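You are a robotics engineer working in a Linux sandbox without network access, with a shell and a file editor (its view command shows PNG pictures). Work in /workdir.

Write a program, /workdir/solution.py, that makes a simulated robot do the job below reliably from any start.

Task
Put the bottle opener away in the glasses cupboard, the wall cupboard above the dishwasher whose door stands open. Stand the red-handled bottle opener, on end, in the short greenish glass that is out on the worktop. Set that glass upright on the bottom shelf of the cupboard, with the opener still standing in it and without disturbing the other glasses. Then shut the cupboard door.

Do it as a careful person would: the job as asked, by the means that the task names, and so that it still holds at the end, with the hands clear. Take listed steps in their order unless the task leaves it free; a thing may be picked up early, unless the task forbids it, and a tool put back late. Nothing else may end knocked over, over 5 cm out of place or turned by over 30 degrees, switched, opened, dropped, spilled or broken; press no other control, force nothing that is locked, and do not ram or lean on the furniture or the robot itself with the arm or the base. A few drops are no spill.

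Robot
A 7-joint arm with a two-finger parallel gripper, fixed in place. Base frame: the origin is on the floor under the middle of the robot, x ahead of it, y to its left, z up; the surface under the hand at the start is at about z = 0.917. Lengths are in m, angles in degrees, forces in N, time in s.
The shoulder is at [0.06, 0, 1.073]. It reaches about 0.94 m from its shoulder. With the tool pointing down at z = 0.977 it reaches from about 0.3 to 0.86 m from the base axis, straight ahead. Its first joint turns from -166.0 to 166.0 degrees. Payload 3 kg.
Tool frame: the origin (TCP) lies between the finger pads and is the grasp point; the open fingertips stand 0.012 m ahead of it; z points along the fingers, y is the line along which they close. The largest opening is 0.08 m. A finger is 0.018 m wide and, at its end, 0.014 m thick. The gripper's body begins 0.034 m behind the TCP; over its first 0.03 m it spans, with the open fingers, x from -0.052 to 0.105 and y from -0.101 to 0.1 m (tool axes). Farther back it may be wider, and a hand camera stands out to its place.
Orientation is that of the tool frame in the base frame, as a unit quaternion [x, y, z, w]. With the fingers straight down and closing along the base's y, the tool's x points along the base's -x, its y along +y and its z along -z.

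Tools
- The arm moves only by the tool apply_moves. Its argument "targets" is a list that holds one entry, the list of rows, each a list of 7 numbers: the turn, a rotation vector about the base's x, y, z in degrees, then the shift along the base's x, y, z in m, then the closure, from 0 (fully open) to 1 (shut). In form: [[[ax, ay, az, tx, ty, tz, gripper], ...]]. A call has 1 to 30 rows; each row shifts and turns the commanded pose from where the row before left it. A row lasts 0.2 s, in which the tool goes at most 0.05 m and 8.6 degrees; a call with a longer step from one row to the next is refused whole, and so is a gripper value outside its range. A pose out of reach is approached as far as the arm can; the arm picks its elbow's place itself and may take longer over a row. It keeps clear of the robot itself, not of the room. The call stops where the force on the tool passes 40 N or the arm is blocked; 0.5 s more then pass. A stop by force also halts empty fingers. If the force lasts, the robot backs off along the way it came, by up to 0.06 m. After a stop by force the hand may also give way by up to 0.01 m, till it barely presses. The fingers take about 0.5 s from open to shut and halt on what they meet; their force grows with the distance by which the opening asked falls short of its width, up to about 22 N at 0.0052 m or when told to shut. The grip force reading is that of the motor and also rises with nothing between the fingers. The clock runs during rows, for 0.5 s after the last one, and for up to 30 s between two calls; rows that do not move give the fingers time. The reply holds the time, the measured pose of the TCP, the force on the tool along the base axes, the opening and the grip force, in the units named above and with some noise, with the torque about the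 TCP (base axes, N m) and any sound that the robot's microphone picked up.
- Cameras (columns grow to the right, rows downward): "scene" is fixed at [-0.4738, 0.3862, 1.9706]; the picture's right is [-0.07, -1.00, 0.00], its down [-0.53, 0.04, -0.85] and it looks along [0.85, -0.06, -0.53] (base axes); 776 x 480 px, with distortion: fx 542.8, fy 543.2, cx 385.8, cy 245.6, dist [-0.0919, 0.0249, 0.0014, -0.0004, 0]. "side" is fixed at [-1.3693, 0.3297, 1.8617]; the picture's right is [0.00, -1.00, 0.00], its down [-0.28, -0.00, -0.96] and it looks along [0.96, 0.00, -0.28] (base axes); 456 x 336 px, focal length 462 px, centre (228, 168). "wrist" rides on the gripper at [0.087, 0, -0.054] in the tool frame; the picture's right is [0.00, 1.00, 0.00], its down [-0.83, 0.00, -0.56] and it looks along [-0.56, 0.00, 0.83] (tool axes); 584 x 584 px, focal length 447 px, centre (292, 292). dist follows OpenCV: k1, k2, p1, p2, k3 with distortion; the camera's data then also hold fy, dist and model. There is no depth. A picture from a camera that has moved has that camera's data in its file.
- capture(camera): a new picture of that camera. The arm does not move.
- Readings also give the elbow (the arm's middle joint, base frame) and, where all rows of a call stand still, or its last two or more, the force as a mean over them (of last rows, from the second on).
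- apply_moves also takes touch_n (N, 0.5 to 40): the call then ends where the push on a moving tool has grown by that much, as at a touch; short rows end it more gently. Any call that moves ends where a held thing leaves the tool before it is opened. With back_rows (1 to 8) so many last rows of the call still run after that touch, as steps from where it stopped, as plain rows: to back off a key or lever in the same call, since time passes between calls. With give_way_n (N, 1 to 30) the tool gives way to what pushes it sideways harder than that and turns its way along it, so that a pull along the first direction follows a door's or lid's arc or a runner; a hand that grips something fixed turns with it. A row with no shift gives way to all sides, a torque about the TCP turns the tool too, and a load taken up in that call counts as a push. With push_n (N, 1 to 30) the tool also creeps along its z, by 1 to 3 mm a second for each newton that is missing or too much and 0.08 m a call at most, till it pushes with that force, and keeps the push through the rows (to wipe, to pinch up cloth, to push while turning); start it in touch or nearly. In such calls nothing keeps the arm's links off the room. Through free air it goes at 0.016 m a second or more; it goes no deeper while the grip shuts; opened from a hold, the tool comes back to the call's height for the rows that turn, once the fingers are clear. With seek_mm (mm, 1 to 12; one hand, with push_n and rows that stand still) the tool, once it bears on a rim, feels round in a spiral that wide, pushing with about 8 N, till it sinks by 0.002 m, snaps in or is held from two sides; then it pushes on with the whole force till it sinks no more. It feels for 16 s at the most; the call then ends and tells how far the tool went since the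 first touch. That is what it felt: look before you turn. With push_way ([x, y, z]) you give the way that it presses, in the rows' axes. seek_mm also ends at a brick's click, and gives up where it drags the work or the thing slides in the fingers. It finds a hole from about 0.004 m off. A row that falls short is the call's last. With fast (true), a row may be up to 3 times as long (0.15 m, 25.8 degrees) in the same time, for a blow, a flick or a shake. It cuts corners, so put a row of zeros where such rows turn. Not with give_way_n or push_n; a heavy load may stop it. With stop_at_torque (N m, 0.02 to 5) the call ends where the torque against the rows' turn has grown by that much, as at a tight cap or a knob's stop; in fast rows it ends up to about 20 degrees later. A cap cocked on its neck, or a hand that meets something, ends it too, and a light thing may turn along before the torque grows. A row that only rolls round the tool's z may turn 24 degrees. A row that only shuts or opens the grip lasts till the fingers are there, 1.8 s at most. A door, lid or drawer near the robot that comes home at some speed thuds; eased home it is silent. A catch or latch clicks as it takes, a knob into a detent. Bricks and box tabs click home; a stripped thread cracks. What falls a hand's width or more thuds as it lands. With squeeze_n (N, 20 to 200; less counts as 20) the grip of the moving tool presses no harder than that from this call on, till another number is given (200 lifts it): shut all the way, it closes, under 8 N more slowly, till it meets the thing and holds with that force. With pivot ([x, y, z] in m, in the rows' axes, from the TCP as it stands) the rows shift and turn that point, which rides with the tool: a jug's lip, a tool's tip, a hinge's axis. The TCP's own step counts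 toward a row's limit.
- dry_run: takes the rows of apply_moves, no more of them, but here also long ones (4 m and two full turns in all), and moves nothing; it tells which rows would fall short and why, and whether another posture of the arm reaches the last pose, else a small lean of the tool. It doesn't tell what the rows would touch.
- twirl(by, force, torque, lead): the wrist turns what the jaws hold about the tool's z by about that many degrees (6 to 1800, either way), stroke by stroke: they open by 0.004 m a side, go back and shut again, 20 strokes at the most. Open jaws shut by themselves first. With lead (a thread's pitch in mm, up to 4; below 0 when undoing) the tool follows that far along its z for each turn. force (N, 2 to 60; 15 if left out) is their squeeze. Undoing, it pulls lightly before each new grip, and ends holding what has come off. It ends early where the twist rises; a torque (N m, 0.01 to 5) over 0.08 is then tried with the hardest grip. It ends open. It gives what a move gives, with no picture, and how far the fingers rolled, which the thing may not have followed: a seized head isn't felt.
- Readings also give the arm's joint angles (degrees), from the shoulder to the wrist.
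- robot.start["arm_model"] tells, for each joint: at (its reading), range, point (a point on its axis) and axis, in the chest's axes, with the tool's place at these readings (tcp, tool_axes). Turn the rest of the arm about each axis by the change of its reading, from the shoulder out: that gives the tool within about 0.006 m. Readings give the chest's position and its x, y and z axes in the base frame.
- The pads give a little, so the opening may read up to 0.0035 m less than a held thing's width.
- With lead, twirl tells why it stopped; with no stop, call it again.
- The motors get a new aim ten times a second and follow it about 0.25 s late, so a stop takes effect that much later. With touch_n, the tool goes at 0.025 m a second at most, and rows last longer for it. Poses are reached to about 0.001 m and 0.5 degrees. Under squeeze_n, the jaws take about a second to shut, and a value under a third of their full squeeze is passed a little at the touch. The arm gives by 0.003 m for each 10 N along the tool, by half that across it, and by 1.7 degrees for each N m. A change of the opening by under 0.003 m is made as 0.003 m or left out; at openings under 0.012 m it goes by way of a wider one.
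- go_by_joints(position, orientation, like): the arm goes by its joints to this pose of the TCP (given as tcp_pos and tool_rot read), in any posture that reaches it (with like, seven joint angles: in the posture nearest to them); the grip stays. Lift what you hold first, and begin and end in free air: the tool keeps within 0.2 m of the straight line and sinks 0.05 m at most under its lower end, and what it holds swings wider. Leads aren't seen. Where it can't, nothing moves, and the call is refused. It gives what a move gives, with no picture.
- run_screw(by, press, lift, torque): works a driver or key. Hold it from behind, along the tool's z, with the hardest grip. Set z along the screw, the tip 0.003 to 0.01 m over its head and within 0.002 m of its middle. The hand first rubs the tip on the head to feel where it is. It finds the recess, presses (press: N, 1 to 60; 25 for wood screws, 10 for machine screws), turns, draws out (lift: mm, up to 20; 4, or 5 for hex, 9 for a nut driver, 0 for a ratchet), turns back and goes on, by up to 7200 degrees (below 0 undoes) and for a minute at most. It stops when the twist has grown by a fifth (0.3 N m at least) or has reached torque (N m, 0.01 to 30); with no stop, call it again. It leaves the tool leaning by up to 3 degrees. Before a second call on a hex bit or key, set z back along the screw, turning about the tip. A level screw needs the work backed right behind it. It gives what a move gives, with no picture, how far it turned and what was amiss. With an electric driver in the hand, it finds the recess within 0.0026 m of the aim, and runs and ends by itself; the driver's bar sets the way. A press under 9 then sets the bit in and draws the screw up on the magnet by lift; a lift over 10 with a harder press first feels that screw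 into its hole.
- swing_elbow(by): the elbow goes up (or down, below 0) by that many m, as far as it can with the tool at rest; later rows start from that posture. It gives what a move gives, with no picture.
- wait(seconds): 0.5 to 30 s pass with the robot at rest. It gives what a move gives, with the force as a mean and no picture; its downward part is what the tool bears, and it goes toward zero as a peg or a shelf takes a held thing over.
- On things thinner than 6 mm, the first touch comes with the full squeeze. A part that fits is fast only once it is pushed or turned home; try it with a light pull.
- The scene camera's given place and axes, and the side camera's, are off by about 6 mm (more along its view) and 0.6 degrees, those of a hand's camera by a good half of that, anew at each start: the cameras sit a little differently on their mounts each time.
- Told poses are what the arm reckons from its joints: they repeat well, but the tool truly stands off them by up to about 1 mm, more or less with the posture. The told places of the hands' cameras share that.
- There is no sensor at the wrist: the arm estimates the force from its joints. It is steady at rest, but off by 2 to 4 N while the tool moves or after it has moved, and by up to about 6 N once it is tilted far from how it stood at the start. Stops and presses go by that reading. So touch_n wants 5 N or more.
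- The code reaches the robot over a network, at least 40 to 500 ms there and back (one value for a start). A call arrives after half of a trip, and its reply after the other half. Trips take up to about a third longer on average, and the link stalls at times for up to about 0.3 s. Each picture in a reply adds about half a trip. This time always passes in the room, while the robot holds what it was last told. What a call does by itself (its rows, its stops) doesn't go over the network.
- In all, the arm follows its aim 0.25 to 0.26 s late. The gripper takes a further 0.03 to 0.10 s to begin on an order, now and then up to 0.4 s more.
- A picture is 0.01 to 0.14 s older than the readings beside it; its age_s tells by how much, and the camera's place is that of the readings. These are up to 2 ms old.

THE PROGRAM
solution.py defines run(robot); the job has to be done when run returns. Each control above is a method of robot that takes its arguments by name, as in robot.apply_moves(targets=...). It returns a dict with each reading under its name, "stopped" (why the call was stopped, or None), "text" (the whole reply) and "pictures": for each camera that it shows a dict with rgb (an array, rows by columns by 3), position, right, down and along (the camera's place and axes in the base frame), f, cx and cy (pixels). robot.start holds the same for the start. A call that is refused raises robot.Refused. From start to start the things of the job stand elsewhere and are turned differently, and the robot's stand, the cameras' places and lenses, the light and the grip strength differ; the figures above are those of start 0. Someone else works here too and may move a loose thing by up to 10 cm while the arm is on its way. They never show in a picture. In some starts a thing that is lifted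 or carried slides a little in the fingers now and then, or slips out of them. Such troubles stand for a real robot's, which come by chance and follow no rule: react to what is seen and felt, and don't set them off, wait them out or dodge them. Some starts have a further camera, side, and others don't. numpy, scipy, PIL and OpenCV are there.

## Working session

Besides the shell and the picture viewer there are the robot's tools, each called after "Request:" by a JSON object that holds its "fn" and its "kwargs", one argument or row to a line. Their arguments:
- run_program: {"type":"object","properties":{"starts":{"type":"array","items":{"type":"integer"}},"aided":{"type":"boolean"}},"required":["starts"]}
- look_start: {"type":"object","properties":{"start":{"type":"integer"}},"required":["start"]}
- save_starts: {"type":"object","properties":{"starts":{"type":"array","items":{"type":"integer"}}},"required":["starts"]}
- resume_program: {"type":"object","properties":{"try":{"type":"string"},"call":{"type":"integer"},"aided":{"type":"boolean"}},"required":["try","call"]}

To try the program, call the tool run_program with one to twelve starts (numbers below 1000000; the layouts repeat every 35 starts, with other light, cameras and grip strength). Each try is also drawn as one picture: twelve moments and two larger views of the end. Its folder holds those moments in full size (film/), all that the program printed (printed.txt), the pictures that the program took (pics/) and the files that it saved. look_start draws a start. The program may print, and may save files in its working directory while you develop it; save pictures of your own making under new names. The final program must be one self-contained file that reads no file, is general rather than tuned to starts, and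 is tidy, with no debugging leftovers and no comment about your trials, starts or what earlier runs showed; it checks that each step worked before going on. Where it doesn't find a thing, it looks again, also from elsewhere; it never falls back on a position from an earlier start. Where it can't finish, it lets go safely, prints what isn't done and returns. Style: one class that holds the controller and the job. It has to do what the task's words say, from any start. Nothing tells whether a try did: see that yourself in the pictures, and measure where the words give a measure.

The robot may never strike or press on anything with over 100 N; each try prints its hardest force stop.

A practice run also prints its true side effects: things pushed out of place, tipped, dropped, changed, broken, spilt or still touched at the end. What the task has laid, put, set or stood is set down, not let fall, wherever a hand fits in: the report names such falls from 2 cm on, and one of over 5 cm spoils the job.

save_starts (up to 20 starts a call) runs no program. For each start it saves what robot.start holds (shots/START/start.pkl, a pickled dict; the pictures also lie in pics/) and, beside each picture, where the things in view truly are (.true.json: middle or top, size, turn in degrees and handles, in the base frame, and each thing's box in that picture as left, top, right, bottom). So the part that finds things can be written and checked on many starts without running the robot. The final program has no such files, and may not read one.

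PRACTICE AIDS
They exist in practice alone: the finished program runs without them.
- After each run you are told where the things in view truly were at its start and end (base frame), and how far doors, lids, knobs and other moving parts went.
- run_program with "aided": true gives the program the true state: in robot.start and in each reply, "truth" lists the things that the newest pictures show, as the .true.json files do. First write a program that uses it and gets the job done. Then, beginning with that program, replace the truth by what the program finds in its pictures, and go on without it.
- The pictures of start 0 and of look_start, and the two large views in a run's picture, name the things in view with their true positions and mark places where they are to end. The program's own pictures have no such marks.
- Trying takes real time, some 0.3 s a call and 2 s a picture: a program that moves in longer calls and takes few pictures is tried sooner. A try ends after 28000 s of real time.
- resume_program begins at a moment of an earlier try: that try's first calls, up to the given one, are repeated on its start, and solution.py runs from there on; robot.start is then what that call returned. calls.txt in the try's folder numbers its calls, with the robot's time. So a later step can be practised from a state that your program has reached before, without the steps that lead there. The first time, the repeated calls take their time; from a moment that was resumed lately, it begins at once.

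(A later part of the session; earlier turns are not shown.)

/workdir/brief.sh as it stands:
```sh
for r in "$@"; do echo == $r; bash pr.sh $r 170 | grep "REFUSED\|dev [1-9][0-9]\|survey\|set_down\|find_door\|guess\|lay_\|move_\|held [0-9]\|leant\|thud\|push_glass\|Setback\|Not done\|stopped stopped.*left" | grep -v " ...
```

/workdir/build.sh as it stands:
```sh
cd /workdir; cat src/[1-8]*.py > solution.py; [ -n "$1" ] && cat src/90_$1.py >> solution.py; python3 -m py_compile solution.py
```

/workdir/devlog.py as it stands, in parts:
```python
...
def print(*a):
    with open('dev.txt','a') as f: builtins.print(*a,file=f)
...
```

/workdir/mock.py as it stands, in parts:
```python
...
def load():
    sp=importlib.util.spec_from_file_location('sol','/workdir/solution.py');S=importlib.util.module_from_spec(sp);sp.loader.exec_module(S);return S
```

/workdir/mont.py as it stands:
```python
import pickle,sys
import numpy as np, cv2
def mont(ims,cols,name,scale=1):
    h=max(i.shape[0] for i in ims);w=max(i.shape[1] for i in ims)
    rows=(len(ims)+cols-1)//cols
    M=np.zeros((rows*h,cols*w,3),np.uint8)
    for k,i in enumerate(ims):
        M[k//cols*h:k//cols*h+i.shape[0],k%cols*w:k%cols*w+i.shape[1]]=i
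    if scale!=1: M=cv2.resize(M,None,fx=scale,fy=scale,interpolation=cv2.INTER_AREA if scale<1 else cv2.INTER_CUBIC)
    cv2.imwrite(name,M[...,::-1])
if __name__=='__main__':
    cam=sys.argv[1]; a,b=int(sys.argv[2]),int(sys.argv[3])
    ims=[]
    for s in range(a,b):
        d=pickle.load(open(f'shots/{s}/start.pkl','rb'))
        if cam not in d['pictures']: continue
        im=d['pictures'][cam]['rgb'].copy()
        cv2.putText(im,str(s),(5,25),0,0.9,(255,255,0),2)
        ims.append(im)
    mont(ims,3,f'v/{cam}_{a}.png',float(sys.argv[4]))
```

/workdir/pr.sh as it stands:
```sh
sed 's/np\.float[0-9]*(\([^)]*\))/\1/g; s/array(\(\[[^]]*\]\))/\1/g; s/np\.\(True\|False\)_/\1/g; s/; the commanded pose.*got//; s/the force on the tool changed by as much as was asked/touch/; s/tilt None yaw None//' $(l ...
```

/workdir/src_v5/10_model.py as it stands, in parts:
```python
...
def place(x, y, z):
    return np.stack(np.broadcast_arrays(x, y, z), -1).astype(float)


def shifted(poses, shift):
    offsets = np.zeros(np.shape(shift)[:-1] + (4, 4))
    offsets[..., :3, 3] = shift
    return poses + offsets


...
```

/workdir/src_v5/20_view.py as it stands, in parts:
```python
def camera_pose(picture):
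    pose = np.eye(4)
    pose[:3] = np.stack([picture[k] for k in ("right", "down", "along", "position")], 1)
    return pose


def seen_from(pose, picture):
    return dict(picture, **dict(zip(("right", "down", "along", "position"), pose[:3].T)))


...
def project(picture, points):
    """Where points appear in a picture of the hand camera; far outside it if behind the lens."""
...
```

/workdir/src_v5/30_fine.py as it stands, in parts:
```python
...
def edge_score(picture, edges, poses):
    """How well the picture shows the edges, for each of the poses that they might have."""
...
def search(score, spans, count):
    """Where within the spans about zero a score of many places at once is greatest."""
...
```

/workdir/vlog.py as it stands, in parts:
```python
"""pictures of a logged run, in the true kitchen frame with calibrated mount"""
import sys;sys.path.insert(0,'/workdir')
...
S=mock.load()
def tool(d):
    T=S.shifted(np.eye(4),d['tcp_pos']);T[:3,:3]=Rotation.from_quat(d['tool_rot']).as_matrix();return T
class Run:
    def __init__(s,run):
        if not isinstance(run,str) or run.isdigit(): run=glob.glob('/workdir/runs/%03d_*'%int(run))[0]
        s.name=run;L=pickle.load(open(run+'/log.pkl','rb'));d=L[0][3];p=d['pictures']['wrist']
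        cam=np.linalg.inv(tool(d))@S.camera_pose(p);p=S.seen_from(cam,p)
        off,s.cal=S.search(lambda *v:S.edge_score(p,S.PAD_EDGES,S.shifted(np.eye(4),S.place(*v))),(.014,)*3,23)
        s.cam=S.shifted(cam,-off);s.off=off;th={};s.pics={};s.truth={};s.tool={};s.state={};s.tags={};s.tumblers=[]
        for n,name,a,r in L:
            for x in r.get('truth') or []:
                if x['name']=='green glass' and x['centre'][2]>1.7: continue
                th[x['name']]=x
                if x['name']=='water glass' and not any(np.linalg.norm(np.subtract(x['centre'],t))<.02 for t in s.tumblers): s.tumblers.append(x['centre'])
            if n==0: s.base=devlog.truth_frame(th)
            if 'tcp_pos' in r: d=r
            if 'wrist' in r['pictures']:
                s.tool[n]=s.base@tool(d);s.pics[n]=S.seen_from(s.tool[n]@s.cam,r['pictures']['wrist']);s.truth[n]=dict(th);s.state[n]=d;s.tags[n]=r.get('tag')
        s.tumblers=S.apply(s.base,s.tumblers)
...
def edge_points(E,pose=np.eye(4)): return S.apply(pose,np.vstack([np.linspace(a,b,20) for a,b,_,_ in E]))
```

Request:
{"fn": "run_program", "kwargs": {
  "starts": [46,48,49,50,51,52,53,54,55,56,57,58],
  "aided": true
}}

```text
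start 46: the program ran to its end; ended at 169 s after 80 calls; force stops 0; side effects: none; picture: runs/019_start46/film.png
truly, at the start (base frame, m): bottle opener middle [0.603, -0.408, 0.922], turned 158.0 degrees; green glass middle [0.516, -0.223, 0.95], turned 8.0 degrees; glasses cupboard bottom shelf top [0.818, -0.377, 1.364], turned -135.0 degrees; glasses cupboard door middle [0.629, 0.023, 1.705], turned to 62.0 degrees (shut 0.0, open 105.0); water glass middle [0.74, -0.356, 1.412], turned -120.0 degrees; water glass middle [0.804, -0.285, 1.412], turned -127.0 degrees; water glass middle [0.819, -0.454, 1.412], turned -135.0 degrees; water glass middle [0.89, -0.383, 1.412], turned -135.0 degrees; tall glass middle [0.67, -0.419, 1.67], turned -133.0 degrees; tall glass middle [0.736, -0.354, 1.67], turned -126.0 degrees
truly, at the end (base frame, m): bottle opener middle [0.667, -0.43, 1.435], turned 160.0 degrees; green glass middle [0.655, -0.426, 1.404], turned 58.0 degrees; glasses cupboard bottom shelf top [0.818, -0.377, 1.364], turned -135.0 degrees; glasses cupboard door middle [0.707, -0.267, 1.705], turned to -0.0 degrees (shut 0.0, open 105.0); water glass middle [0.74, -0.356, 1.412], turned -120.0 degrees; water glass middle [0.804, -0.285, 1.412], turned -127.0 degrees; tall glass middle [0.67, -0.419, 1.67], turned -133.0 degrees; tall glass middle [0.736, -0.354, 1.67], turned -126.0 degrees; tall glass middle [0.804, -0.288, 1.67], turned -134.0 degrees; tall glass middle [0.872, -0.22, 1.67], turned -135.0 degrees; tall glass middle [0.813, -0.403, 1.67], turned -144.0 degrees
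truly, parts that move: glasses cupboard door turns from 0 (shut) to 105 (open) degrees: 62 at the start, -0 to 62 on the way, -0 at the end; oven function knob turns from 0 (shut) to 180 (open) degrees: 0 at the start, 0 to 0 on the way, 0 at the end; gas hob front left knob turns from 0 (shut) to 160 (open) degrees: 0 at the start, 0 to 0 on the way, 0 at the end
Setback: there is no room for the arm.
Done: the glass stands in the shut cupboard with the opener in it.

start 48: the program ran to its end; ended at 168 s after 69 calls; force stops 0; side effects: none; picture: runs/019_start48/film.png
truly, at the start (base frame, m): bottle opener middle [0.551, 0.186, 0.922], turned -11.0 degrees; green glass middle [0.624, 0.443, 0.95], turned 154.0 degrees; glasses cupboard door middle [0.378, 0.611, 1.705], turned to 62.0 degrees (shut 0.0, open 105.0); front left burner cap middle [0.515, -0.02, 0.94], turned -90.0 degrees; front left pan support middle [0.515, -0.02, 0.938], turned -90.0 degrees; back left burner cap middle [0.755, 0.005, 0.94], turned -90.0 degrees; back left pan support middle [0.755, 0.005, 0.938], turned -90.0 degrees; tall glass middle [0.722, 0.242, 1.67], turned -99.0 degrees
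truly, at the end (base frame, m): glasses cupboard door middle [0.639, 0.462, 1.705], turned to -0.0 degrees (shut 0.0, open 105.0)
truly, parts that move: glasses cupboard door turns from 0 (shut) to 105 (open) degrees: 62 at the start, -0 to 62 on the way, -0 at the end; dishwasher start button slides from 0 (shut) to 3 (open) mm: -0 at the start, -0 to -0 on the way, -0 at the end; dishwasher programme button slides from 0 (shut) to 3 (open) mm: -0 at the start, -0 to -0 on the way, -0 at the end; oven function knob turns from 0 (shut) to 180 (open) degrees: 0 at the start, 0 to 0 on the way, 0 at the end; gas hob front left knob turns from 0 (shut) to 160 (open) degrees: 0 at the start, 0 to 0 on the way, 0 at the end; dishwasher power button slides from 0 (shut) to 3 (open) mm: -0 at the start, -0 to -0 on the way, -0 at the end
Done: the glass stands in the shut cupboard with the opener in it.

start 49: the program ran to its end; ended at 208 s after 81 calls; force stops 0; side effects: none; picture: runs/019_start49/film.png
truly, at the start (base frame, m): bottle opener middle [0.66, -0.324, 0.922], turned 147.0 degrees; green glass middle [0.783, -0.124, 0.95], turned -97.0 degrees; glasses cupboard door middle [0.629, 0.164, 1.705], turned to 62.0 degrees (shut 0.0, open 105.0); tall glass middle [0.736, -0.212, 1.67], turned -126.0 degrees; tall glass middle [0.804, -0.146, 1.67], turned -134.0 degrees; tall glass middle [0.611, -0.339, 1.67], turned -144.0 degrees
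truly, at the end (base frame, m): bottle opener middle [0.661, -0.307, 1.435], turned 136.0 degrees; green glass middle [0.651, -0.299, 1.404], turned -91.0 degrees; glasses cupboard door middle [0.707, -0.125, 1.705], turned to -0.0 degrees (shut 0.0, open 105.0); tall glass middle [0.611, -0.339, 1.67], turned -144.0 degrees
truly, parts that move: glasses cupboard door turns from 0 (shut) to 105 (open) degrees: 62 at the start, -0 to 62 on the way, -0 at the end; oven function knob turns from 0 (shut) to 180 (open) degrees: 0 at the start, 0 to 0 on the way, 0 at the end
Done: the glass stands in the shut cupboard with the opener in it.

start 50: the program ran to its end; ended at 216 s after 91 calls; force stops 0; side effects: none; picture: runs/019_start50/film.png
truly, at the start (base frame, m): bottle opener middle [0.502, -0.205, 0.922], turned 84.0 degrees; green glass middle [0.653, 0.001, 0.95], turned 32.0 degrees; glasses cupboard door middle [0.629, 0.164, 1.705], turned to 62.0 degrees (shut 0.0, open 105.0); water glass middle [0.848, -0.067, 1.412], turned -120.0 degrees; water glass middle [0.913, 0.005, 1.412], turned -127.0 degrees; tall glass middle [0.736, -0.212, 1.67], turned -126.0 degrees; tall glass middle [0.67, -0.277, 1.67], turned -133.0 degrees; tall glass middle [0.804, -0.146, 1.67], turned -134.0 degrees; water glass middle [0.998, -0.093, 1.412], turned -135.0 degrees
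truly, at the end (base frame, m): glasses cupboard door middle [0.707, -0.125, 1.705], turned to -0.0 degrees (shut 0.0, open 105.0)
truly, parts that move: glasses cupboard door turns from 0 (shut) to 105 (open) degrees: 62 at the start, -0 to 62 on the way, -0 at the end; left grease filter turns from 0 (shut) to 70 (open) degrees: 0.2 at the start, 0.2 to 0.2 on the way, 0.2 at the end
Setback: what was held has slipped out.
Done: the glass stands in the shut cupboard with the opener in it.

start 51: the program ran to its end; ended at 177 s after 75 calls; force stops 0; side effects: none; picture: runs/019_start51/film.png
truly, at the start (base frame, m): bottle opener middle [0.4, -0.096, 0.922], turned -178.0 degrees; green glass middle [0.694, 0.054, 0.95], turned -146.0 degrees; glasses cupboard door middle [0.558, 0.164, 1.705], turned to 62.0 degrees (shut 0.0, open 105.0); water glass middle [0.74, -0.144, 1.412], turned -120.0 degrees; water glass middle [0.75, -0.311, 1.412], turned -135.0 degrees; tall glass middle [0.733, -0.146, 1.67], turned -134.0 degrees; tall glass middle [0.665, -0.212, 1.67], turned -126.0 degrees; kitchen roll middle [0.916, -0.017, 1.043], turned -135.0 degrees; tall glass middle [0.599, -0.277, 1.67], turned -133.0 degrees
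truly, at the end (base frame, m): bottle opener middle [0.599, -0.299, 1.435], turned 132.0 degrees; green glass middle [0.59, -0.291, 1.404], turned -169.0 degrees; glasses cupboard door middle [0.637, -0.125, 1.705], turned to 0.0 degrees (shut 0.0, open 105.0); water glass middle [0.74, -0.144, 1.412], turned -120.0 degrees; tall glass middle [0.599, -0.277, 1.67], turned -133.0 degrees; tall glass middle [0.665, -0.212, 1.67], turned -126.0 degrees; tall glass middle [0.733, -0.146, 1.67], turned -134.0 degrees
truly, parts that move: glasses cupboard door turns from 0 (shut) to 105 (open) degrees: 62 at the start, 0 to 62 on the way, 0 at the end; dishwasher programme button slides from 0 (shut) to 3 (open) mm: -0 at the start, -0 to -0 on the way, -0 at the end; dishwasher start button slides from 0 (shut) to 3 (open) mm: -0 at the start, -0 to -0 on the way, -0 at the end; dishwasher power button slides from 0 (shut) to 3 (open) mm: -0 at the start, -0 to -0 on the way, -0 at the end
Done: the glass stands in the shut cupboard with the opener in it.

start 52: the program ran to its end; ended at 155 s after 73 calls; force stops 0; side effects: none; picture: runs/019_start52/film.png
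truly, at the start (base frame, m): bottle opener middle [0.494, -0.273, 0.922], turned -123.0 degrees; green glass middle [0.708, -0.289, 0.95], turned -149.0 degrees; glasses cupboard bottom shelf top [0.748, -0.307, 1.364], turned -135.0 degrees; glasses cupboard door middle [0.558, 0.094, 1.705], turned to 62.0 degrees (shut 0.0, open 105.0)
truly, at the end (base frame, m): bottle opener middle [0.6, -0.377, 1.435], turned 159.0 degrees; green glass middle [0.588, -0.373, 1.404], turned -124.0 degrees; glasses cupboard door middle [0.637, -0.196, 1.705], turned to -0.0 degrees (shut 0.0, open 105.0); water glass middle [0.708, -0.247, 1.412], turned -120.0 degrees; tall glass middle [0.599, -0.348, 1.67], turned -133.0 degrees; tall glass middle [0.665, -0.283, 1.67], turned -126.0 degrees; water glass middle [0.772, -0.175, 1.412], turned -127.0 degrees; tall glass middle [0.733, -0.217, 1.67], turned -134.0 degrees; tall glass middle [0.801, -0.149, 1.67], turned -135.0 degrees
truly, parts that move: glasses cupboard door turns from 0 (shut) to 105 (open) degrees: 62 at the start, -0 to 62 on the way, -0 at the end
Done: the glass stands in the shut cupboard with the opener in it.

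start 53: the program ran to its end; ended at 186 s after 90 calls; force stops 0; side effects: none; picture: runs/019_start53/film.png
truly, at the start (base frame, m): bottle opener middle [0.675, -0.256, 0.922], turned -28.0 degrees; green glass middle [0.457, -0.025, 0.95], turned -19.0 degrees; glasses cupboard bottom shelf top [0.818, -0.236, 1.364], turned -135.0 degrees; glasses cupboard door middle [0.629, 0.164, 1.705], turned to 62.0 degrees (shut 0.0, open 105.0); water glass middle [0.839, -0.115, 1.412], turned -120.0 degrees; water glass middle [0.904, -0.044, 1.412], turned -127.0 degrees; water glass middle [0.848, -0.284, 1.412], turned -135.0 degrees; water glass middle [0.919, -0.213, 1.412], turned -135.0 degrees; tall glass middle [0.736, -0.212, 1.67], turned -126.0 degrees; tall glass middle [0.67, -0.277, 1.67], turned -133.0 degrees; tall glass middle [0.804, -0.146, 1.67], turned -134.0 degrees; water glass middle [0.989, -0.142, 1.412], turned -135.0 degrees; tall glass middle [0.611, -0.339, 1.67], turned -144.0 degrees
truly, at the end (base frame, m): bottle opener middle [0.666, -0.307, 1.435], turned 152.0 degrees; green glass middle [0.655, -0.301, 1.404], turned -3.0 degrees; glasses cupboard door middle [0.707, -0.125, 1.705], turned to -0.0 degrees (shut 0.0, open 105.0); tall glass middle [0.67, -0.277, 1.67], turned -133.0 degrees; tall glass middle [0.611, -0.339, 1.67], turned -144.0 degrees
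truly, parts that move: glasses cupboard door turns from 0 (shut) to 105 (open) degrees: 62 at the start, -0 to 62 on the way, -0 at the end; oven function knob turns from 0 (shut) to 180 (open) degrees: 0 at the start, 0 to 0 on the way, 0 at the end; dishwasher programme button slides from 0 (shut) to 3 (open) mm: -0 at the start, -0 to -0 on the way, -0 at the end; dishwasher start button slides from 0 (shut) to 3 (open) mm: -0 at the start, -0 to -0 on the way, -0 at the end
Done: the glass stands in the shut cupboard with the opener in it.

start 54: the program ran to its end; ended at 813 s after 414 calls; force stops 0; side effects: none; picture: runs/019_start54/film.png
truly, at the start (base frame, m): bottle opener middle [0.492, 0.327, 0.922], turned -151.0 degrees; green glass middle [0.338, 0.499, 0.95], turned 81.0 degrees; glasses cupboard bottom shelf top [0.696, 0.462, 1.364], turned -90.0 degrees; glasses cupboard door middle [0.278, 0.611, 1.705], turned to 62.0 degrees (shut 0.0, open 105.0); back left burner cap middle [0.655, 0.005, 0.94], turned -90.0 degrees; back left pan support middle [0.655, 0.005, 0.938], turned -90.0 degrees; front left burner cap middle [0.415, -0.02, 0.94], turned -90.0 degrees; front left pan support middle [0.415, -0.02, 0.938], turned -90.0 degrees; back right burner cap middle [0.665, -0.3, 0.94], turned -90.0 degrees; water glass middle [0.75, 0.308, 1.412], turned -90.0 degrees; front right burner cap middle [0.47, -0.31, 0.94], turned -90.0 degrees; back right pan support middle [0.665, -0.3, 0.938], turned -90.0 degrees; front right pan support middle [0.47, -0.31, 0.938], turned -90.0 degrees
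truly, at the end (base frame, m): bottle opener middle [0.453, 0.347, 0.922], turned 121.0 degrees; green glass middle [0.338, 0.499, 0.95], turned 81.0 degrees; glasses cupboard bottom shelf top [0.696, 0.462, 1.364], turned -90.0 degrees; glasses cupboard door middle [0.278, 0.611, 1.705], turned to 62.0 degrees (shut 0.0, open 105.0); front left burner cap middle [0.415, -0.02, 0.94], turned -90.0 degrees; front left pan support middle [0.415, -0.02, 0.938], turned -90.0 degrees; back left burner cap middle [0.655, 0.005, 0.94], turned -90.0 degrees; back left pan support middle [0.655, 0.005, 0.938], turned -90.0 degrees; oven function knob middle [0.245, 0.02, 0.792], turned to 0.0 degrees (shut 0.0, open 180.0)
truly, parts that move: glasses cupboard door turns from 0 (shut) to 105 (open) degrees: 62 at the start, 62 to 62 on the way, 62 at the end; oven function knob turns from 0 (shut) to 180 (open) degrees: 0 at the start, 0 to 0 on the way, 0 at the end
Setback: what was held has slipped out.
Setback: the opener is not held as it should be.
Setback: the opener is not held as it should be.
Setback: the opener is not held as it should be.
Setback: the opener is not held as it should be.
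Setback: the opener is not held as it should be.
Setback: the opener is not held as it should be.
Setback: the opener is not held as it should be.
Setback: the opener is not held as it should be.
Setback: the opener is not held as it should be.
Setback: the opener is not held as it should be.
Setback: what was held has slipped out.
Not done: stand the bottle opener in the green glass; set that glass on the bottom shelf; shut the cupboard door.

start 55: the program ran to its end; ended at 155 s after 65 calls; force stops 0; side effects: none; picture: runs/019_start55/film.png
truly, at the start (base frame, m): bottle opener middle [0.467, -0.241, 0.922], turned 15.0 degrees; green glass middle [0.651, -0.272, 0.95], turned 97.0 degrees; glasses cupboard door middle [0.629, 0.164, 1.705], turned to 62.0 degrees (shut 0.0, open 105.0)
truly, at the end (base frame, m): glasses cupboard door middle [0.707, -0.125, 1.705], turned to -0.0 degrees (shut 0.0, open 105.0)
truly, parts that move: glasses cupboard door turns from 0 (shut) to 105 (open) degrees: 62 at the start, -0 to 62 on the way, -0 at the end; left grease filter turns from 0 (shut) to 70 (open) degrees: 0.2 at the start, 0.2 to 0.2 on the way, 0.2 at the end
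Done: the glass stands in the shut cupboard with the opener in it.

start 56: the program ran to its end; ended at 146 s after 66 calls; force stops 0; side effects: none; picture: runs/019_start56/film.png
truly, at the start (base frame, m): bottle opener middle [0.684, -0.383, 0.922], turned 99.0 degrees; green glass middle [0.879, -0.036, 0.95], turned 139.0 degrees; glasses cupboard door middle [0.7, 0.164, 1.705], turned to 62.0 degrees (shut 0.0, open 105.0); tall glass middle [0.807, -0.212, 1.67], turned -126.0 degrees
truly, at the end (base frame, m): bottle opener middle [0.732, -0.31, 1.435], turned 124.0 degrees; green glass middle [0.724, -0.3, 1.404], turned 135.0 degrees; glasses cupboard door middle [0.778, -0.125, 1.705], turned to -0.0 degrees (shut 0.0, open 105.0)
truly, parts that move: glasses cupboard door turns from 0 (shut) to 105 (open) degrees: 62 at the start, -0 to 62 on the way, -0 at the end
Done: the glass stands in the shut cupboard with the opener in it.

start 57: the program ran to its end; ended at 181 s after 93 calls; force stops 0; side effects: none; picture: runs/019_start57/film.png
truly, at the start (base frame, m): bottle opener middle [0.578, -0.272, 0.922], turned 79.0 degrees; green glass middle [0.581, 0.081, 0.95], turned -89.0 degrees; glasses cupboard door middle [0.629, 0.164, 1.705], turned to 62.0 degrees (shut 0.0, open 105.0); tall glass middle [0.67, -0.277, 1.67], turned -133.0 degrees
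truly, at the end (base frame, m): bottle opener middle [0.661, -0.308, 1.435], turned 131.0 degrees; green glass middle [0.653, -0.299, 1.404], turned -108.0 degrees; glasses cupboard door middle [0.707, -0.125, 1.705], turned to -0.0 degrees (shut 0.0, open 105.0); tall glass middle [0.67, -0.277, 1.67], turned -133.0 degrees; tall glass middle [0.611, -0.339, 1.67], turned -144.0 degrees
truly, parts that move: glasses cupboard door turns from 0 (shut) to 105 (open) degrees: 62 at the start, -0 to 62 on the way, -0 at the end; gas hob front left knob turns from 0 (shut) to 160 (open) degrees: 0 at the start, 0 to 0 on the way, 0 at the end; gas hob back left knob turns from 0 (shut) to 160 (open) degrees: 0 at the start, 0 to 0 on the way, 0 at the end; dishwasher programme button slides from 0 (shut) to 3 (open) mm: -0 at the start, -0 to -0 on the way, -0 at the end
Done: the glass stands in the shut cupboard with the opener in it.

start 58: the program ran to its end; ended at 177 s after 89 calls; force stops 0; side effects: none; picture: runs/019_start58/film.png
truly, at the start (base frame, m): bottle opener middle [0.39, -0.135, 0.922], turned -67.0 degrees; green glass middle [0.796, -0.1, 0.95], turned 96.0 degrees; glasses cupboard door middle [0.629, 0.164, 1.705], turned to 62.0 degrees (shut 0.0, open 105.0); tall glass middle [0.67, -0.277, 1.67], turned -133.0 degrees
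truly, at the end (base frame, m): bottle opener middle [0.66, -0.295, 1.435], turned 157.0 degrees; green glass middle [0.648, -0.293, 1.404], turned 110.0 degrees; glasses cupboard door middle [0.707, -0.125, 1.705], turned to -0.0 degrees (shut 0.0, open 105.0); tall glass middle [0.67, -0.277, 1.67], turned -133.0 degrees; tall glass middle [0.611, -0.339, 1.67], turned -144.0 degrees
truly, parts that move: glasses cupboard door turns from 0 (shut) to 105 (open) degrees: 62 at the start, -0 to 62 on the way, -0 at the end; dishwasher start button slides from 0 (shut) to 3 (open) mm: -0 at the start, -0 to -0 on the way, -0 at the end; dishwasher programme button slides from 0 (shut) to 3 (open) mm: -0 at the start, -0 to -0 on the way, -0 at the end; dishwasher power button slides from 0 (shut) to 3 (open) mm: -0 at the start, -0 to -0 on the way, -0 at the end; gas hob front left knob turns from 0 (shut) to 160 (open) degrees: 0 at the start, 0 to 0 on the way, 0 at the end; oven function knob turns from 0 (shut) to 180 (open) degrees: 0 at the start, 0 to 0 on the way, 0 at the end
Done: the glass stands in the shut cupboard with the opener in it.
```

```bash
cd /workdir; bash pr.sh runs/019_start54 200 | sed -n 1,95p; echo; grep -h "held_opener_match" runs/019_*/dev.txt | tr '\n' ' '
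```

```text
> 0 let_go t 0.0
    0 search ([-0.0106,  0.0014,  0.0037], 3.0258255)
    0 fit_kitchen ([-0.535, -0.76 , -0.25 , 60.75 ], 0.4638981526343515)
< 0 find_kitchen_roughly ('err at shelf', [-0.7, -9.5], 'yaw', -0.25, 'door', 60.75)
    8 search ([-0.0105, -0.0191,  0.2019], 3.240424)
< 10 find_door (61.0, 62.0)
    13 find_rims [(0.61, 0.202, -0.436), (0.54, 0.201, -0.34), (0.5, 0.199, -0.246), (0.48, 0.081, -0.328), (0.47, 0.075, -0.236), (0.19, 0.142, -0.465), (0.19, 0.091, -0.42)]
< 13 survey ('err at shelf', [9.9, 9.4], 'yaw', -0.45, 'door', 61.0)
    17 find_rims ([0.36, 0.21, 0.17], [-0.194, -0.24 ,  0.99 ], [-10.4,   2.7,   0. ])
    17 find_standing_opener (0.0, None, 28)
    18 find_rims ([0.11, -1.0, -1.0], [ 0.046, -0.365,  0.914], [ 229.7, -121.9,  -75.5])
    18 find_rims ([0.58, -1.0, -1.0], [-0.082, -0.437,  0.914], [ 101.5, -194.2,  -75.5])
    18 find_lying_opener (1.12, [-7.3,  4.2,  1. ], 1.7)
    18 find_rims ([0.36, 0.14, 0.14], [-0.194, -0.24 ,  0.99 ], [-10.4,   2.7,   0. ])
    18 find_standing_opener (0.0, None, 28)
< 18 plan_carry ('az', 5.0, 'spot', [ 0.076, -0.45 ,  1.428], 0.0, 'pitch', 14.0)
> 18 pick_opener t 30.0
   truth 21 bottle opener [0.58, 0.371, 0.922] tilt 0 yaw -151.0 
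    24 find_lying_opener (0.0, None, None)
    29 find_rims ([0.13, -1.0, -1.0], [ 0.155, -0.32 ,  0.914], [338.9, -77.1, -75.5])
    29 find_rims ([0.56, -1.0, -1.0], [ 0.02 , -0.393,  0.914], [ 203.5, -149.9,  -75.5])
    29 find_lying_opener (1.12, [6.5, 4.9, 1. ], 0.1)
    29 find_rims ([0.2, 0.12, 0.11], [-0.181, -0.237,  0.99 ], [2.6, 5.7, 0. ])
    35 find_rims ([0.15, -1.0, -1.0], [ 0.157, -0.314,  0.914], [340.2, -71.3, -75.5])
    35 find_rims ([0.41, -1.0, -1.0], [ 0.015, -0.392,  0.914], [ 198.7, -149.3,  -75.5])
    35 find_lying_opener (1.06, [-0.7,  5.5,  1. ], 0.7)
    35 find_rims ([0.0, 0.0, 0.0], [-0.294, -0.34 ,  0.99 ], [-110.4,  -97.3,    0. ])
   held 40 bottle opener [-1.6  0.7  5. ] 10.3 w 0.022
  call 41 apply_moves t 73.1 stopped stopped in row 7: the held thing left the tool; the commanded pose is now the measured one dev 0.0 F [-1.0, 0.0, 0.6] w 0.0 []
   truth 41 bottle opener [0.57, 0.376, 0.921] tilt 18 yaw -148.0 
Setback: what was held has slipped out.
> 41 let_go t 73.1
    43 find_rims ([0.04, 0.03, 0.0], [ 0.102, -0.345,  0.99 ], [ 285.6, -102.3,    0. ])
    49 find_rims ([0.51, 0.25, 0.18], [-0.19 , -0.236,  0.99 ], [-6.4,  6.7,  0. ])
    49 find_standing_opener (0.0, None, 32)
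    50 find_rims ([0.18, -1.0, -1.0], [ 0.141, -0.313,  0.914], [324.2, -70.1, -75.5])
    50 find_rims ([0.44, -1.0, -1.0], [-0.   , -0.386,  0.914], [ 183.3, -142.9,  -75.5])
    50 find_lying_opener (1.11, [-2. ,  6.5,  0.5], -1.5)
    50 find_rims ([0.49, 0.17, 0.15], [-0.19 , -0.236,  0.99 ], [-6.4,  6.7,  0. ])
    50 find_standing_opener (0.0, None, 32)
< 50 plan_carry ('az', 3.0, 'spot', [ 0.076, -0.45 ,  1.428], 0.0, 'pitch', 14.0)
> 50 pick_opener t 115.9
    56 find_rims ([0.07, -1.0, -1.0], [ 0.132, -0.299,  0.914], [316. , -56.7, -75.5])
    56 find_rims ([0.39, -1.0, -1.0], [ 0.007, -0.388,  0.914], [ 190.6, -144.8,  -75.5])
    56 find_lying_opener (1.06, [2.5, 7.2, 0.5], 1.6)
    56 find_rims ([0.1, 0.09, 0.09], [-0.29 , -0.327,  0.99 ], [-106.4,  -84.3,    0. ])
   held 61 bottle opener [-4.2  0.4  7.5] 19.9 w 0.0215
> 62 stand_opener t 140.5
    68 held_opener_match 0.5
Setback: the opener is not held as it should be.
> 68 let_go t 152.2
> 68 lay_opener t 152.2
   held 71 bottle opener [-7.8 -0.6 10.1] 20.1 w 0.0208
  call 74 apply_moves t 163.8 stopped stopped in row 13: touch dev 0.0 F [-0.2, 1.1, -0.9] w 0.0207 []
   held 74 bottle opener [-8.7 -1.2  9.3] 14.4 w 0.0207
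< 74 set_down (True, [-0.3,  0.2, -0.5])
    79 find_rims ([0.2, 0.17, 0.13], [-0.171, -0.262,  0.99 ], [ 12.6, -19.3,   0. ])
    85 find_rims ([0.65, 0.17, 0.15], [-0.181, -0.238,  0.99 ], [2.6, 4.7, 0. ])
    85 find_standing_opener (0.0, None, -61)
    86 find_lying_opener (0.0, None, None)
    89 find_rims ([0.47, -1.0, -1.0], [-0.095, -0.346,  0.914], [  88.2, -103.3,  -75.5])
    89 find_rims ([0.05, -1.0, -1.0], [-0.011, -0.478,  0.914], [ 172.7, -235.1,  -75.5])
    89 find_lying_opener (1.1, [1.3, 7.6, 0.5], 1.0)
    89 find_rims ([0.16, 0.06, 0.04], [-0.102, -0.311,  0.99 ], [ 81.6, -68.3,   0. ])
< 89 plan_carry ('az', 2.0, 'spot', [ 0.076, -0.45 ,  1.428], 0.0, 'pitch', 14.0)
> 89 pick_opener t 184.2
    93 find_rims ([0.44, -1.0, -1.0], [-0.087, -0.359,  0.914], [  96.3, -116.2,  -75.5])
    93 find_rims ([0.03, -1.0, -1.0], [-0.015, -0.488,  0.914], [ 168.7, -245.7,  -75.5])
    93 find_lying_opener (1.15, [ 7.4, -4.7,  0.5], 1.7)
    93 find_rims ([0.14, 0.1, 0.09], [-0.167, -0.267,  0.99 ], [ 16.6, -24.3,   0. ])
   held 98 bottle opener [-6.7 -1.3  8.5] 19.9 w 0.0211
> 99 stand_opener t 207.6
    104 held_opener_match 0.5
Setback: the opener is not held as it should be.
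> 104 let_go t 216.0
> 104 lay_opener t 216.0
   held 105 bottle opener [-6.1  0.8  9.3] 19.2 w 0.0211
   held 108 bottle opener [-6.8 -1.3  7.5] 19.9 w 0.0211
   held 109 bottle opener [-7.8 -0.9  9.8] 21.9 w 0.0208
  call 110 apply_moves t 229.0 stopped stopped in row 13: touch dev 0.0 F [1.1, -0.4, 0.0] w 0.0207 []
   held 110 bottle opener [-8.7 -0.4  9.4] 14.5 w 0.0207
< 110 set_down (True, [-0.3,  0.2, -0.3])
    115 find_rims ([0.19, 0.16, 0.15], [-0.171, -0.262,  0.99 ], [ 12.6, -19.3,   0. ])
    119 find_rims ([0.62, 0.17, 0.16], [-0.182, -0.238,  0.99 ], [1.6, 4.7, 0. ])
    119 find_standing_opener (0.0, None, -62)
    120 find_lying_opener (0.0, None, None)
    123 find_rims ([0.46, -1.0, -1.0], [-0.094, -0.347,  0.914], [  89.2, -104.4,  -75.5])
    123 find_rims ([0.09, -1.0, -1.0], [-0.011, -0.479,  0.914], [ 173. , -235.9,  -75.5])
    123 find_lying_opener (1.1, [0.8, 7.6, 0.5], 3.8)
    123 find_rims ([0.17, 0.05, 0.05], [-0.082, -0.336,  0.99 ], [101.6, -93.3,   0. ])
< 123 plan_carry ('az', 1.0, 'spot', [ 0.076, -0.45 ,  1.428], 0.0, 'pitch', 14.0)
> 123 pick_opener t 251.4
    128 find_rims ([0.41, -1.0, -1.0], [-0.087, -0.358,  0.914], [  96.4, -115.8,  -75.5])
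    128 find_rims ([0.03, -1.0, -1.0], [-0.005, -0.491,  0.914], [ 178.5, -248.6,  -75.5])
    128 find_lying_opener (1.15, [ 7.3, -4.2,  0.5], 3.3)

    30 held_opener_match 0.88     29 held_opener_match 0.96     41 held_opener_match 0.94     50 held_opener_match 0.89     37 held_opener_match 0.89     31 held_opener_match 0.95     50 held_opener_match 0.94     68 held_opener_match 0.5     104 held_opener_match 0.5     140 held_opener_match 0.52     178 held_opener_match 0.49     213 held_opener_match 0.51     249 held_opener_match 0.51     285 held_opener_match 0.5     319 held_opener_match 0.5     354 held_opener_match 0.5     385 held_opener_match 0.51     27 held_opener_match 0.94     29 held_opener_match 0.97     52 held_opener_match 0.86     45 held_opener_match 0.91 
```

```bash
cd /workdir && bash pr.sh runs/019_start46 200 | sed -n 12,70p; bash brief.sh runs/019_start4[89] runs/019_start5[0-35-8]
```

```text
    14 find_rims ([0.58, -1.0, -1.0], [-0.014, -0.483,  0.914], [145.2, -91.4, -75.5])
    14 find_lying_opener (1.1, [ 0.2, -1.4,  1. ], 1.1)
    14 find_rims ([0.73, 0.17, 0.15], [-0.159, -0.394,  0.99 ], [ 0.5, -1.9,  0. ])
    14 find_standing_opener (0.0, None, 22)
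< 14 plan_carry ('az', -52.0, 'spot', [ 0.076, -0.45 ,  1.428], 0.0, 'pitch', 14.0)
> 14 pick_opener t 22.8
    19 find_rims ([0.23, -1.0, -1.0], [ 0.126, -0.419,  0.914], [285.2, -27.1, -75.5])
    19 find_rims ([0.44, -1.0, -1.0], [-0.017, -0.484,  0.914], [142.9, -91.7, -75.5])
    19 find_lying_opener (1.13, [ 0.1, -0.5,  1. ], -0.7)
    19 find_rims ([0.0, 0.0, 0.0], [-0.259, -0.494,  0.99 ], [ -99.5, -101.9,    0. ])
   held 24 bottle opener [-0.2 -0.6  3.6] 2.6 w 0.0219
> 25 stand_opener t 46.8
   held 26 bottle opener [-0.2 -0.4  2.4] 7.4 w 0.0219
   held 28 bottle opener [-0.7  0.3  2.1] 10.1 w 0.0219
    30 held_opener_match 0.88
    31 find_rims ([0.8, 0.2, 0.16], [-0.161, -0.392,  0.99 ], [-1.5,  0.1,  0. ])
  call 34 apply_moves t 64.8 stopped stopped in row 26: touch dev 0.0 F [2.3, -0.8, 0.9] w 0.0219 []
< 34 set_down (True, [-0.4,  0.4, -0. ])
   truth 35 bottle opener [0.521, -0.236, 0.981] tilt 56 yaw 109.0 
    37 find_rims ([0.72, 0.25, 0.19], [-0.159, -0.393,  0.99 ], [-0.2, -0.2,  0. ])
    37 find_standing_opener (0.88, 334.0, -29)
> 37 shelve_glass t 70.4
< 37 plan_carry ('az', -49.0, 'spot', [ 0.076, -0.44 ,  1.428], 0.0, 'pitch', 14.0)
    42 find_rims ([0.65, 0.2, 0.2], [-0.16 , -0.392,  0.99 ], [-1.2,  0.8,  0. ])
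    42 find_standing_opener (0.92, 334.0, -29)
    44 find_rims ([0.66, -1.0, -1.0], [-0.159, -0.393,  0.99 ], [-0.2, -0.2,  0. ])
    44 find_standing_opener (0.88, 330.0, -29)
    46 find_rims ([0.46, -1.0, -1.0], [-0.159, -0.393,  0.99 ], [-0.2, -0.2,  0. ])
    46 find_standing_opener (0.92, 334.0, -29)
   held 47 green glass [-22.2  -0.4  11.4] 0.0 w 0.0686
    49 find_standing_opener (0.91, 338.0, -26)
    51 find_standing_opener (0.93, -4.0, -7)
    53 find_standing_opener (0.93, -4.0, -7)
   truth 54 green glass [0.654, -0.426, 1.424] tilt 2 yaw 58.0 
   held 54 green glass [-18.4  -0.2  10.1] 2.0 w 0.068
  call 55 apply_moves t 105.9 stopped stopped in row 9: touch dev 0.0 F [2.0, -2.8, -2.1] w 0.068 []
< 55 set_down (True, [ 0.1, -0.2, -2.9])
> 58 check_shelf t 113.0
    59 find_rims ([0.58, 0.08, 0.07], [ 0.08 , -0.44 ,  1.444], [-1.8, -0.4,  0. ])
    59 find_standing_opener (0.93, 30.0, 25)
> 59 push_door t 113.0
Setback: there is no room for the arm.
> 68 let_go t 130.7
> 69 push_door t 133.3
  call 71 go_by_joints REFUSED [ -93.  -10.  136.  116. -113.  134.  -26.]
   truth 73 glasses cupboard door [0.621, -0.017, 1.705]  54.0
   truth 74 glasses cupboard door [0.624, -0.118, 1.705]  33.9
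   truth 75 glasses cupboard door [0.662, -0.211, 1.705]  14.1
   truth 76 glasses cupboard door [0.685, -0.242, 1.705]  6.6
  call 77 apply_moves t 164.4 stopped None dev 0.0 F [1.3, -0.8, -0.9] w 0.0 ['heard: click']
   truth 77 glasses cupboard door [0.707, -0.267, 1.705]  -0.0
< 80 find_door (-0.25, -0.0)
Done: the glass stands in the shut cupboard with the opener in it.
real time 339
== runs/019_start48
< 10 survey ('err at shelf', [-6.3,  4.6], 'yaw', 0.86, 'door', 62.0)
   held 23 bottle opener [6.3 0.5 7.4] 17.9 w 0.0218
   held 26 bottle opener [4.5 0.5 7.7] 21.5 w 0.0218
  call 68 go_by_joints t 167.9 stopped None dev 37.3 F [-3.4, -1.1, 1.2] w 0.0 []
== runs/019_start49
< 10 survey ('err at shelf', [3.2, 2.4], 'yaw', 0.42, 'door', 61.0)
   held 36 bottle opener [2.1 0.3 5. ] 18.0 w 0.022
  call 71 go_by_joints REFUSED [  34.   -3.    3.  133. -110.  111.  -24.]
== runs/019_start50
< 11 survey ('err at shelf', [-2.7,  2.9], 'yaw', 0.07, 'door', 61.75)
   held 26 bottle opener [1.4 0.3 4.3] 10.3 w 0.022
  call 27 apply_moves t 62.5 stopped stopped in row 11: the held thing left the tool; the commanded pose is now the measured one 
Setback: what was held has slipped out.
   held 46 bottle opener [-1.  -0.4  0.6] 4.2 w 0.0219
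  call 89 go_by_joints REFUSED [  60.  -27.  -34.  140. -132.  123.  -78.]
== runs/019_start51
< 12 survey ('err at shelf', [2.7, 1.6], 'yaw', -0.38, 'door', 61.25)
   held 32 bottle opener [ 2.5 -0.6  5.3] 18.4 w 0.0218
== runs/019_start52
< 10 survey ('err at shelf', [-2.6,  0.7], 'yaw', 0.0, 'door', 61.75)
   held 25 bottle opener [1.8 0.2 3.6] 2.3 w 0.022
  call 63 go_by_joints REFUSED [  45.   -8.    8.  160. -120.  128.  -24.]
== runs/019_start53
< 11 survey ('err at shelf', [-2.1,  1.7], 'yaw', 0.56, 'door', 62.0)
   held 44 bottle opener [2.7 0.  5.6] 17.9 w 0.0219
   held 71 green glass [-18.7  -0.1  12.9] 4.0 w 0.0679
   held 72 green glass [-16.7  -0.3  12.9] 5.0 w 0.0676
  call 88 go_by_joints REFUSED [  63.  -26.  -35.  140. -131.  125.  -79.]
== runs/019_start55
< 8 survey ('err at shelf', [-1.9,  2. ], 'yaw', 0.35, 'door', 61.75)
   held 23 bottle opener [-0.6  1.   6.9] -4.8 w 0.0221
  call 63 go_by_joints REFUSED [  47.  -41.  -21.  148. -132.  102. -110.]
== runs/019_start56
< 10 survey ('err at shelf', [1.8, 3.4], 'yaw', -0.08, 'door', 61.5)
   held 25 bottle opener [-2.1  0.3  7.1] -5.1 w 0.022
== runs/019_start57
< 11 survey ('err at shelf', [-3.1,  3.3], 'yaw', 0.88, 'door', 61.5)
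   held 46 bottle opener [ 1.3 -0.3  4.9] 10.5 w 0.0219
   held 69 green glass [-19.6  -0.1  13.7] 3.0 w 0.0681
   held 73 green glass [-16.4  -0.   11.3] 5.0 w 0.0678
   held 75 green glass [-13.2   0.3   9.4] 9.0 w 0.0669
< 76 set_down (True, [-0.3, -0.3, -5.1])
  call 92 go_by_joints t 180.9 stopped None dev 30.1 F [-1.3, 0.3, 0.7] w 0.0 []
== runs/019_start58
< 7 find_door (60.5, 62.0)
< 10 survey ('err at shelf', [5.5, 1.7], 'yaw', -0.71, 'door', 60.5)
   held 39 bottle opener [1.6 0.3 5.5] 18.1 w 0.0218
   held 43 bottle opener [-1.1  0.3  7.6] 20.9 w 0.0218
   held 47 bottle opener [-5.6  0.7  9.8] 22.3 w 0.0211
< 50 set_down (True, [-0.3,  0.4,  7.9])
   held 65 green glass [-15.5  -0.5   9.1] 2.0 w 0.0674
   held 67 green glass [-7.  -0.6  8. ] 7.0 w 0.066
< 70 set_down (True, [ -0.2,   0.2, -11.6])
  call 80 go_by_joints t 150.0 stopped None dev 19.5 F [3.7, -0.8, -0.2] w 0.0 []
  call 88 go_by_joints t 177.1 stopped None dev 28.6 F [5.2, 0.0, 1.6] w 0.0 []
< 89 find_door (-1.0, -0.0)
```

```bash
cd /workdir && export OMP_NUM_THREADS=1 OPENBLAS_NUM_THREADS=1 && ./build.sh && grep -h "^    0 search" runs/01[3-9]_*/dev.txt | sed 's/ *0 search//' | awk -F'],' '{print $2, $1}' | sort -n | head -14; python3 - <<'E'
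from vlog import *
ims=[]
for run in ('runs/019_start54','runs/019_start55'):
    L=pickle.load(open(run+'/log.pkl','rb'));d=L[0][3];p=d['pictures']['wrist']
    cam=np.linalg.inv(tool(d))@S.camera_pose(p);p=S.seen_from(cam,p)
    off,sc=S.search(lambda *v:S.edge_score(p,S.PAD_EDGES,S.shifted(np.eye(4),S.place(*v))),(.015,)*3,25)
    print(off,sc)
    k=2.6;im=cv2.resize(p['rgb'][380:584],None,fx=k,fy=k,interpolation=cv2.INTER_CUBIC)
    for o,col in ((off,(0,255,0)),(0*off,(255,0,0))):
        for u in S.project(p,edge_points(S.PAD_EDGES)+o): cv2.circle(im,tuple(int(v) for v in np.round(((u-(0,380))+.5)*k-.5)),1,col,-1)
    ims.append(im)
mont(ims,1,'v/cal54.png')
E
```

```text
  (array([ 0.0002,  0.0017, -0.0006]), np.float32(3.713629))
  (array([ 0.0003, -0.002 , -0.0022]), np.float32(3.7600164))
  (array([ 0.0005, -0.0006, -0.0023]), np.float32(3.8241267))
  (array([ 0.0006,  0.0011, -0.005 ]), np.float32(3.8082747))
  (array([ 0.0013, -0.0003, -0.0027]), np.float32(3.8419394))
  (array([ 0.0022, -0.0027, -0.0012]), np.float32(3.8191776))
  (array([ 0.0022, -0.0027, -0.0012]), np.float32(3.8191776))
  (array([ 0.0023,  0.0017, -0.0025]), np.float32(3.7473526))
  (array([ 0.0023, -0.0002,  0.0023]), np.float32(3.7701664))
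  (array([ 0.0025,  0.0002, -0.0035]), np.float32(3.8149178))
  (array([ 0.0027,  0.    , -0.006 ]), np.float32(3.5084784))
  (array([ 0.0027,  0.0031, -0.0002]), np.float32(3.7539678))
  (array([ 0.0028,  0.002 , -0.0008]), np.float32(3.770121))
  (array([ 0.003 ,  0.0008, -0.005 ]), np.float32(3.868987))
[-0.0106  0.0014  0.0037] 3.0258255
[ 0.0028  0.002  -0.0008] 3.770121
```

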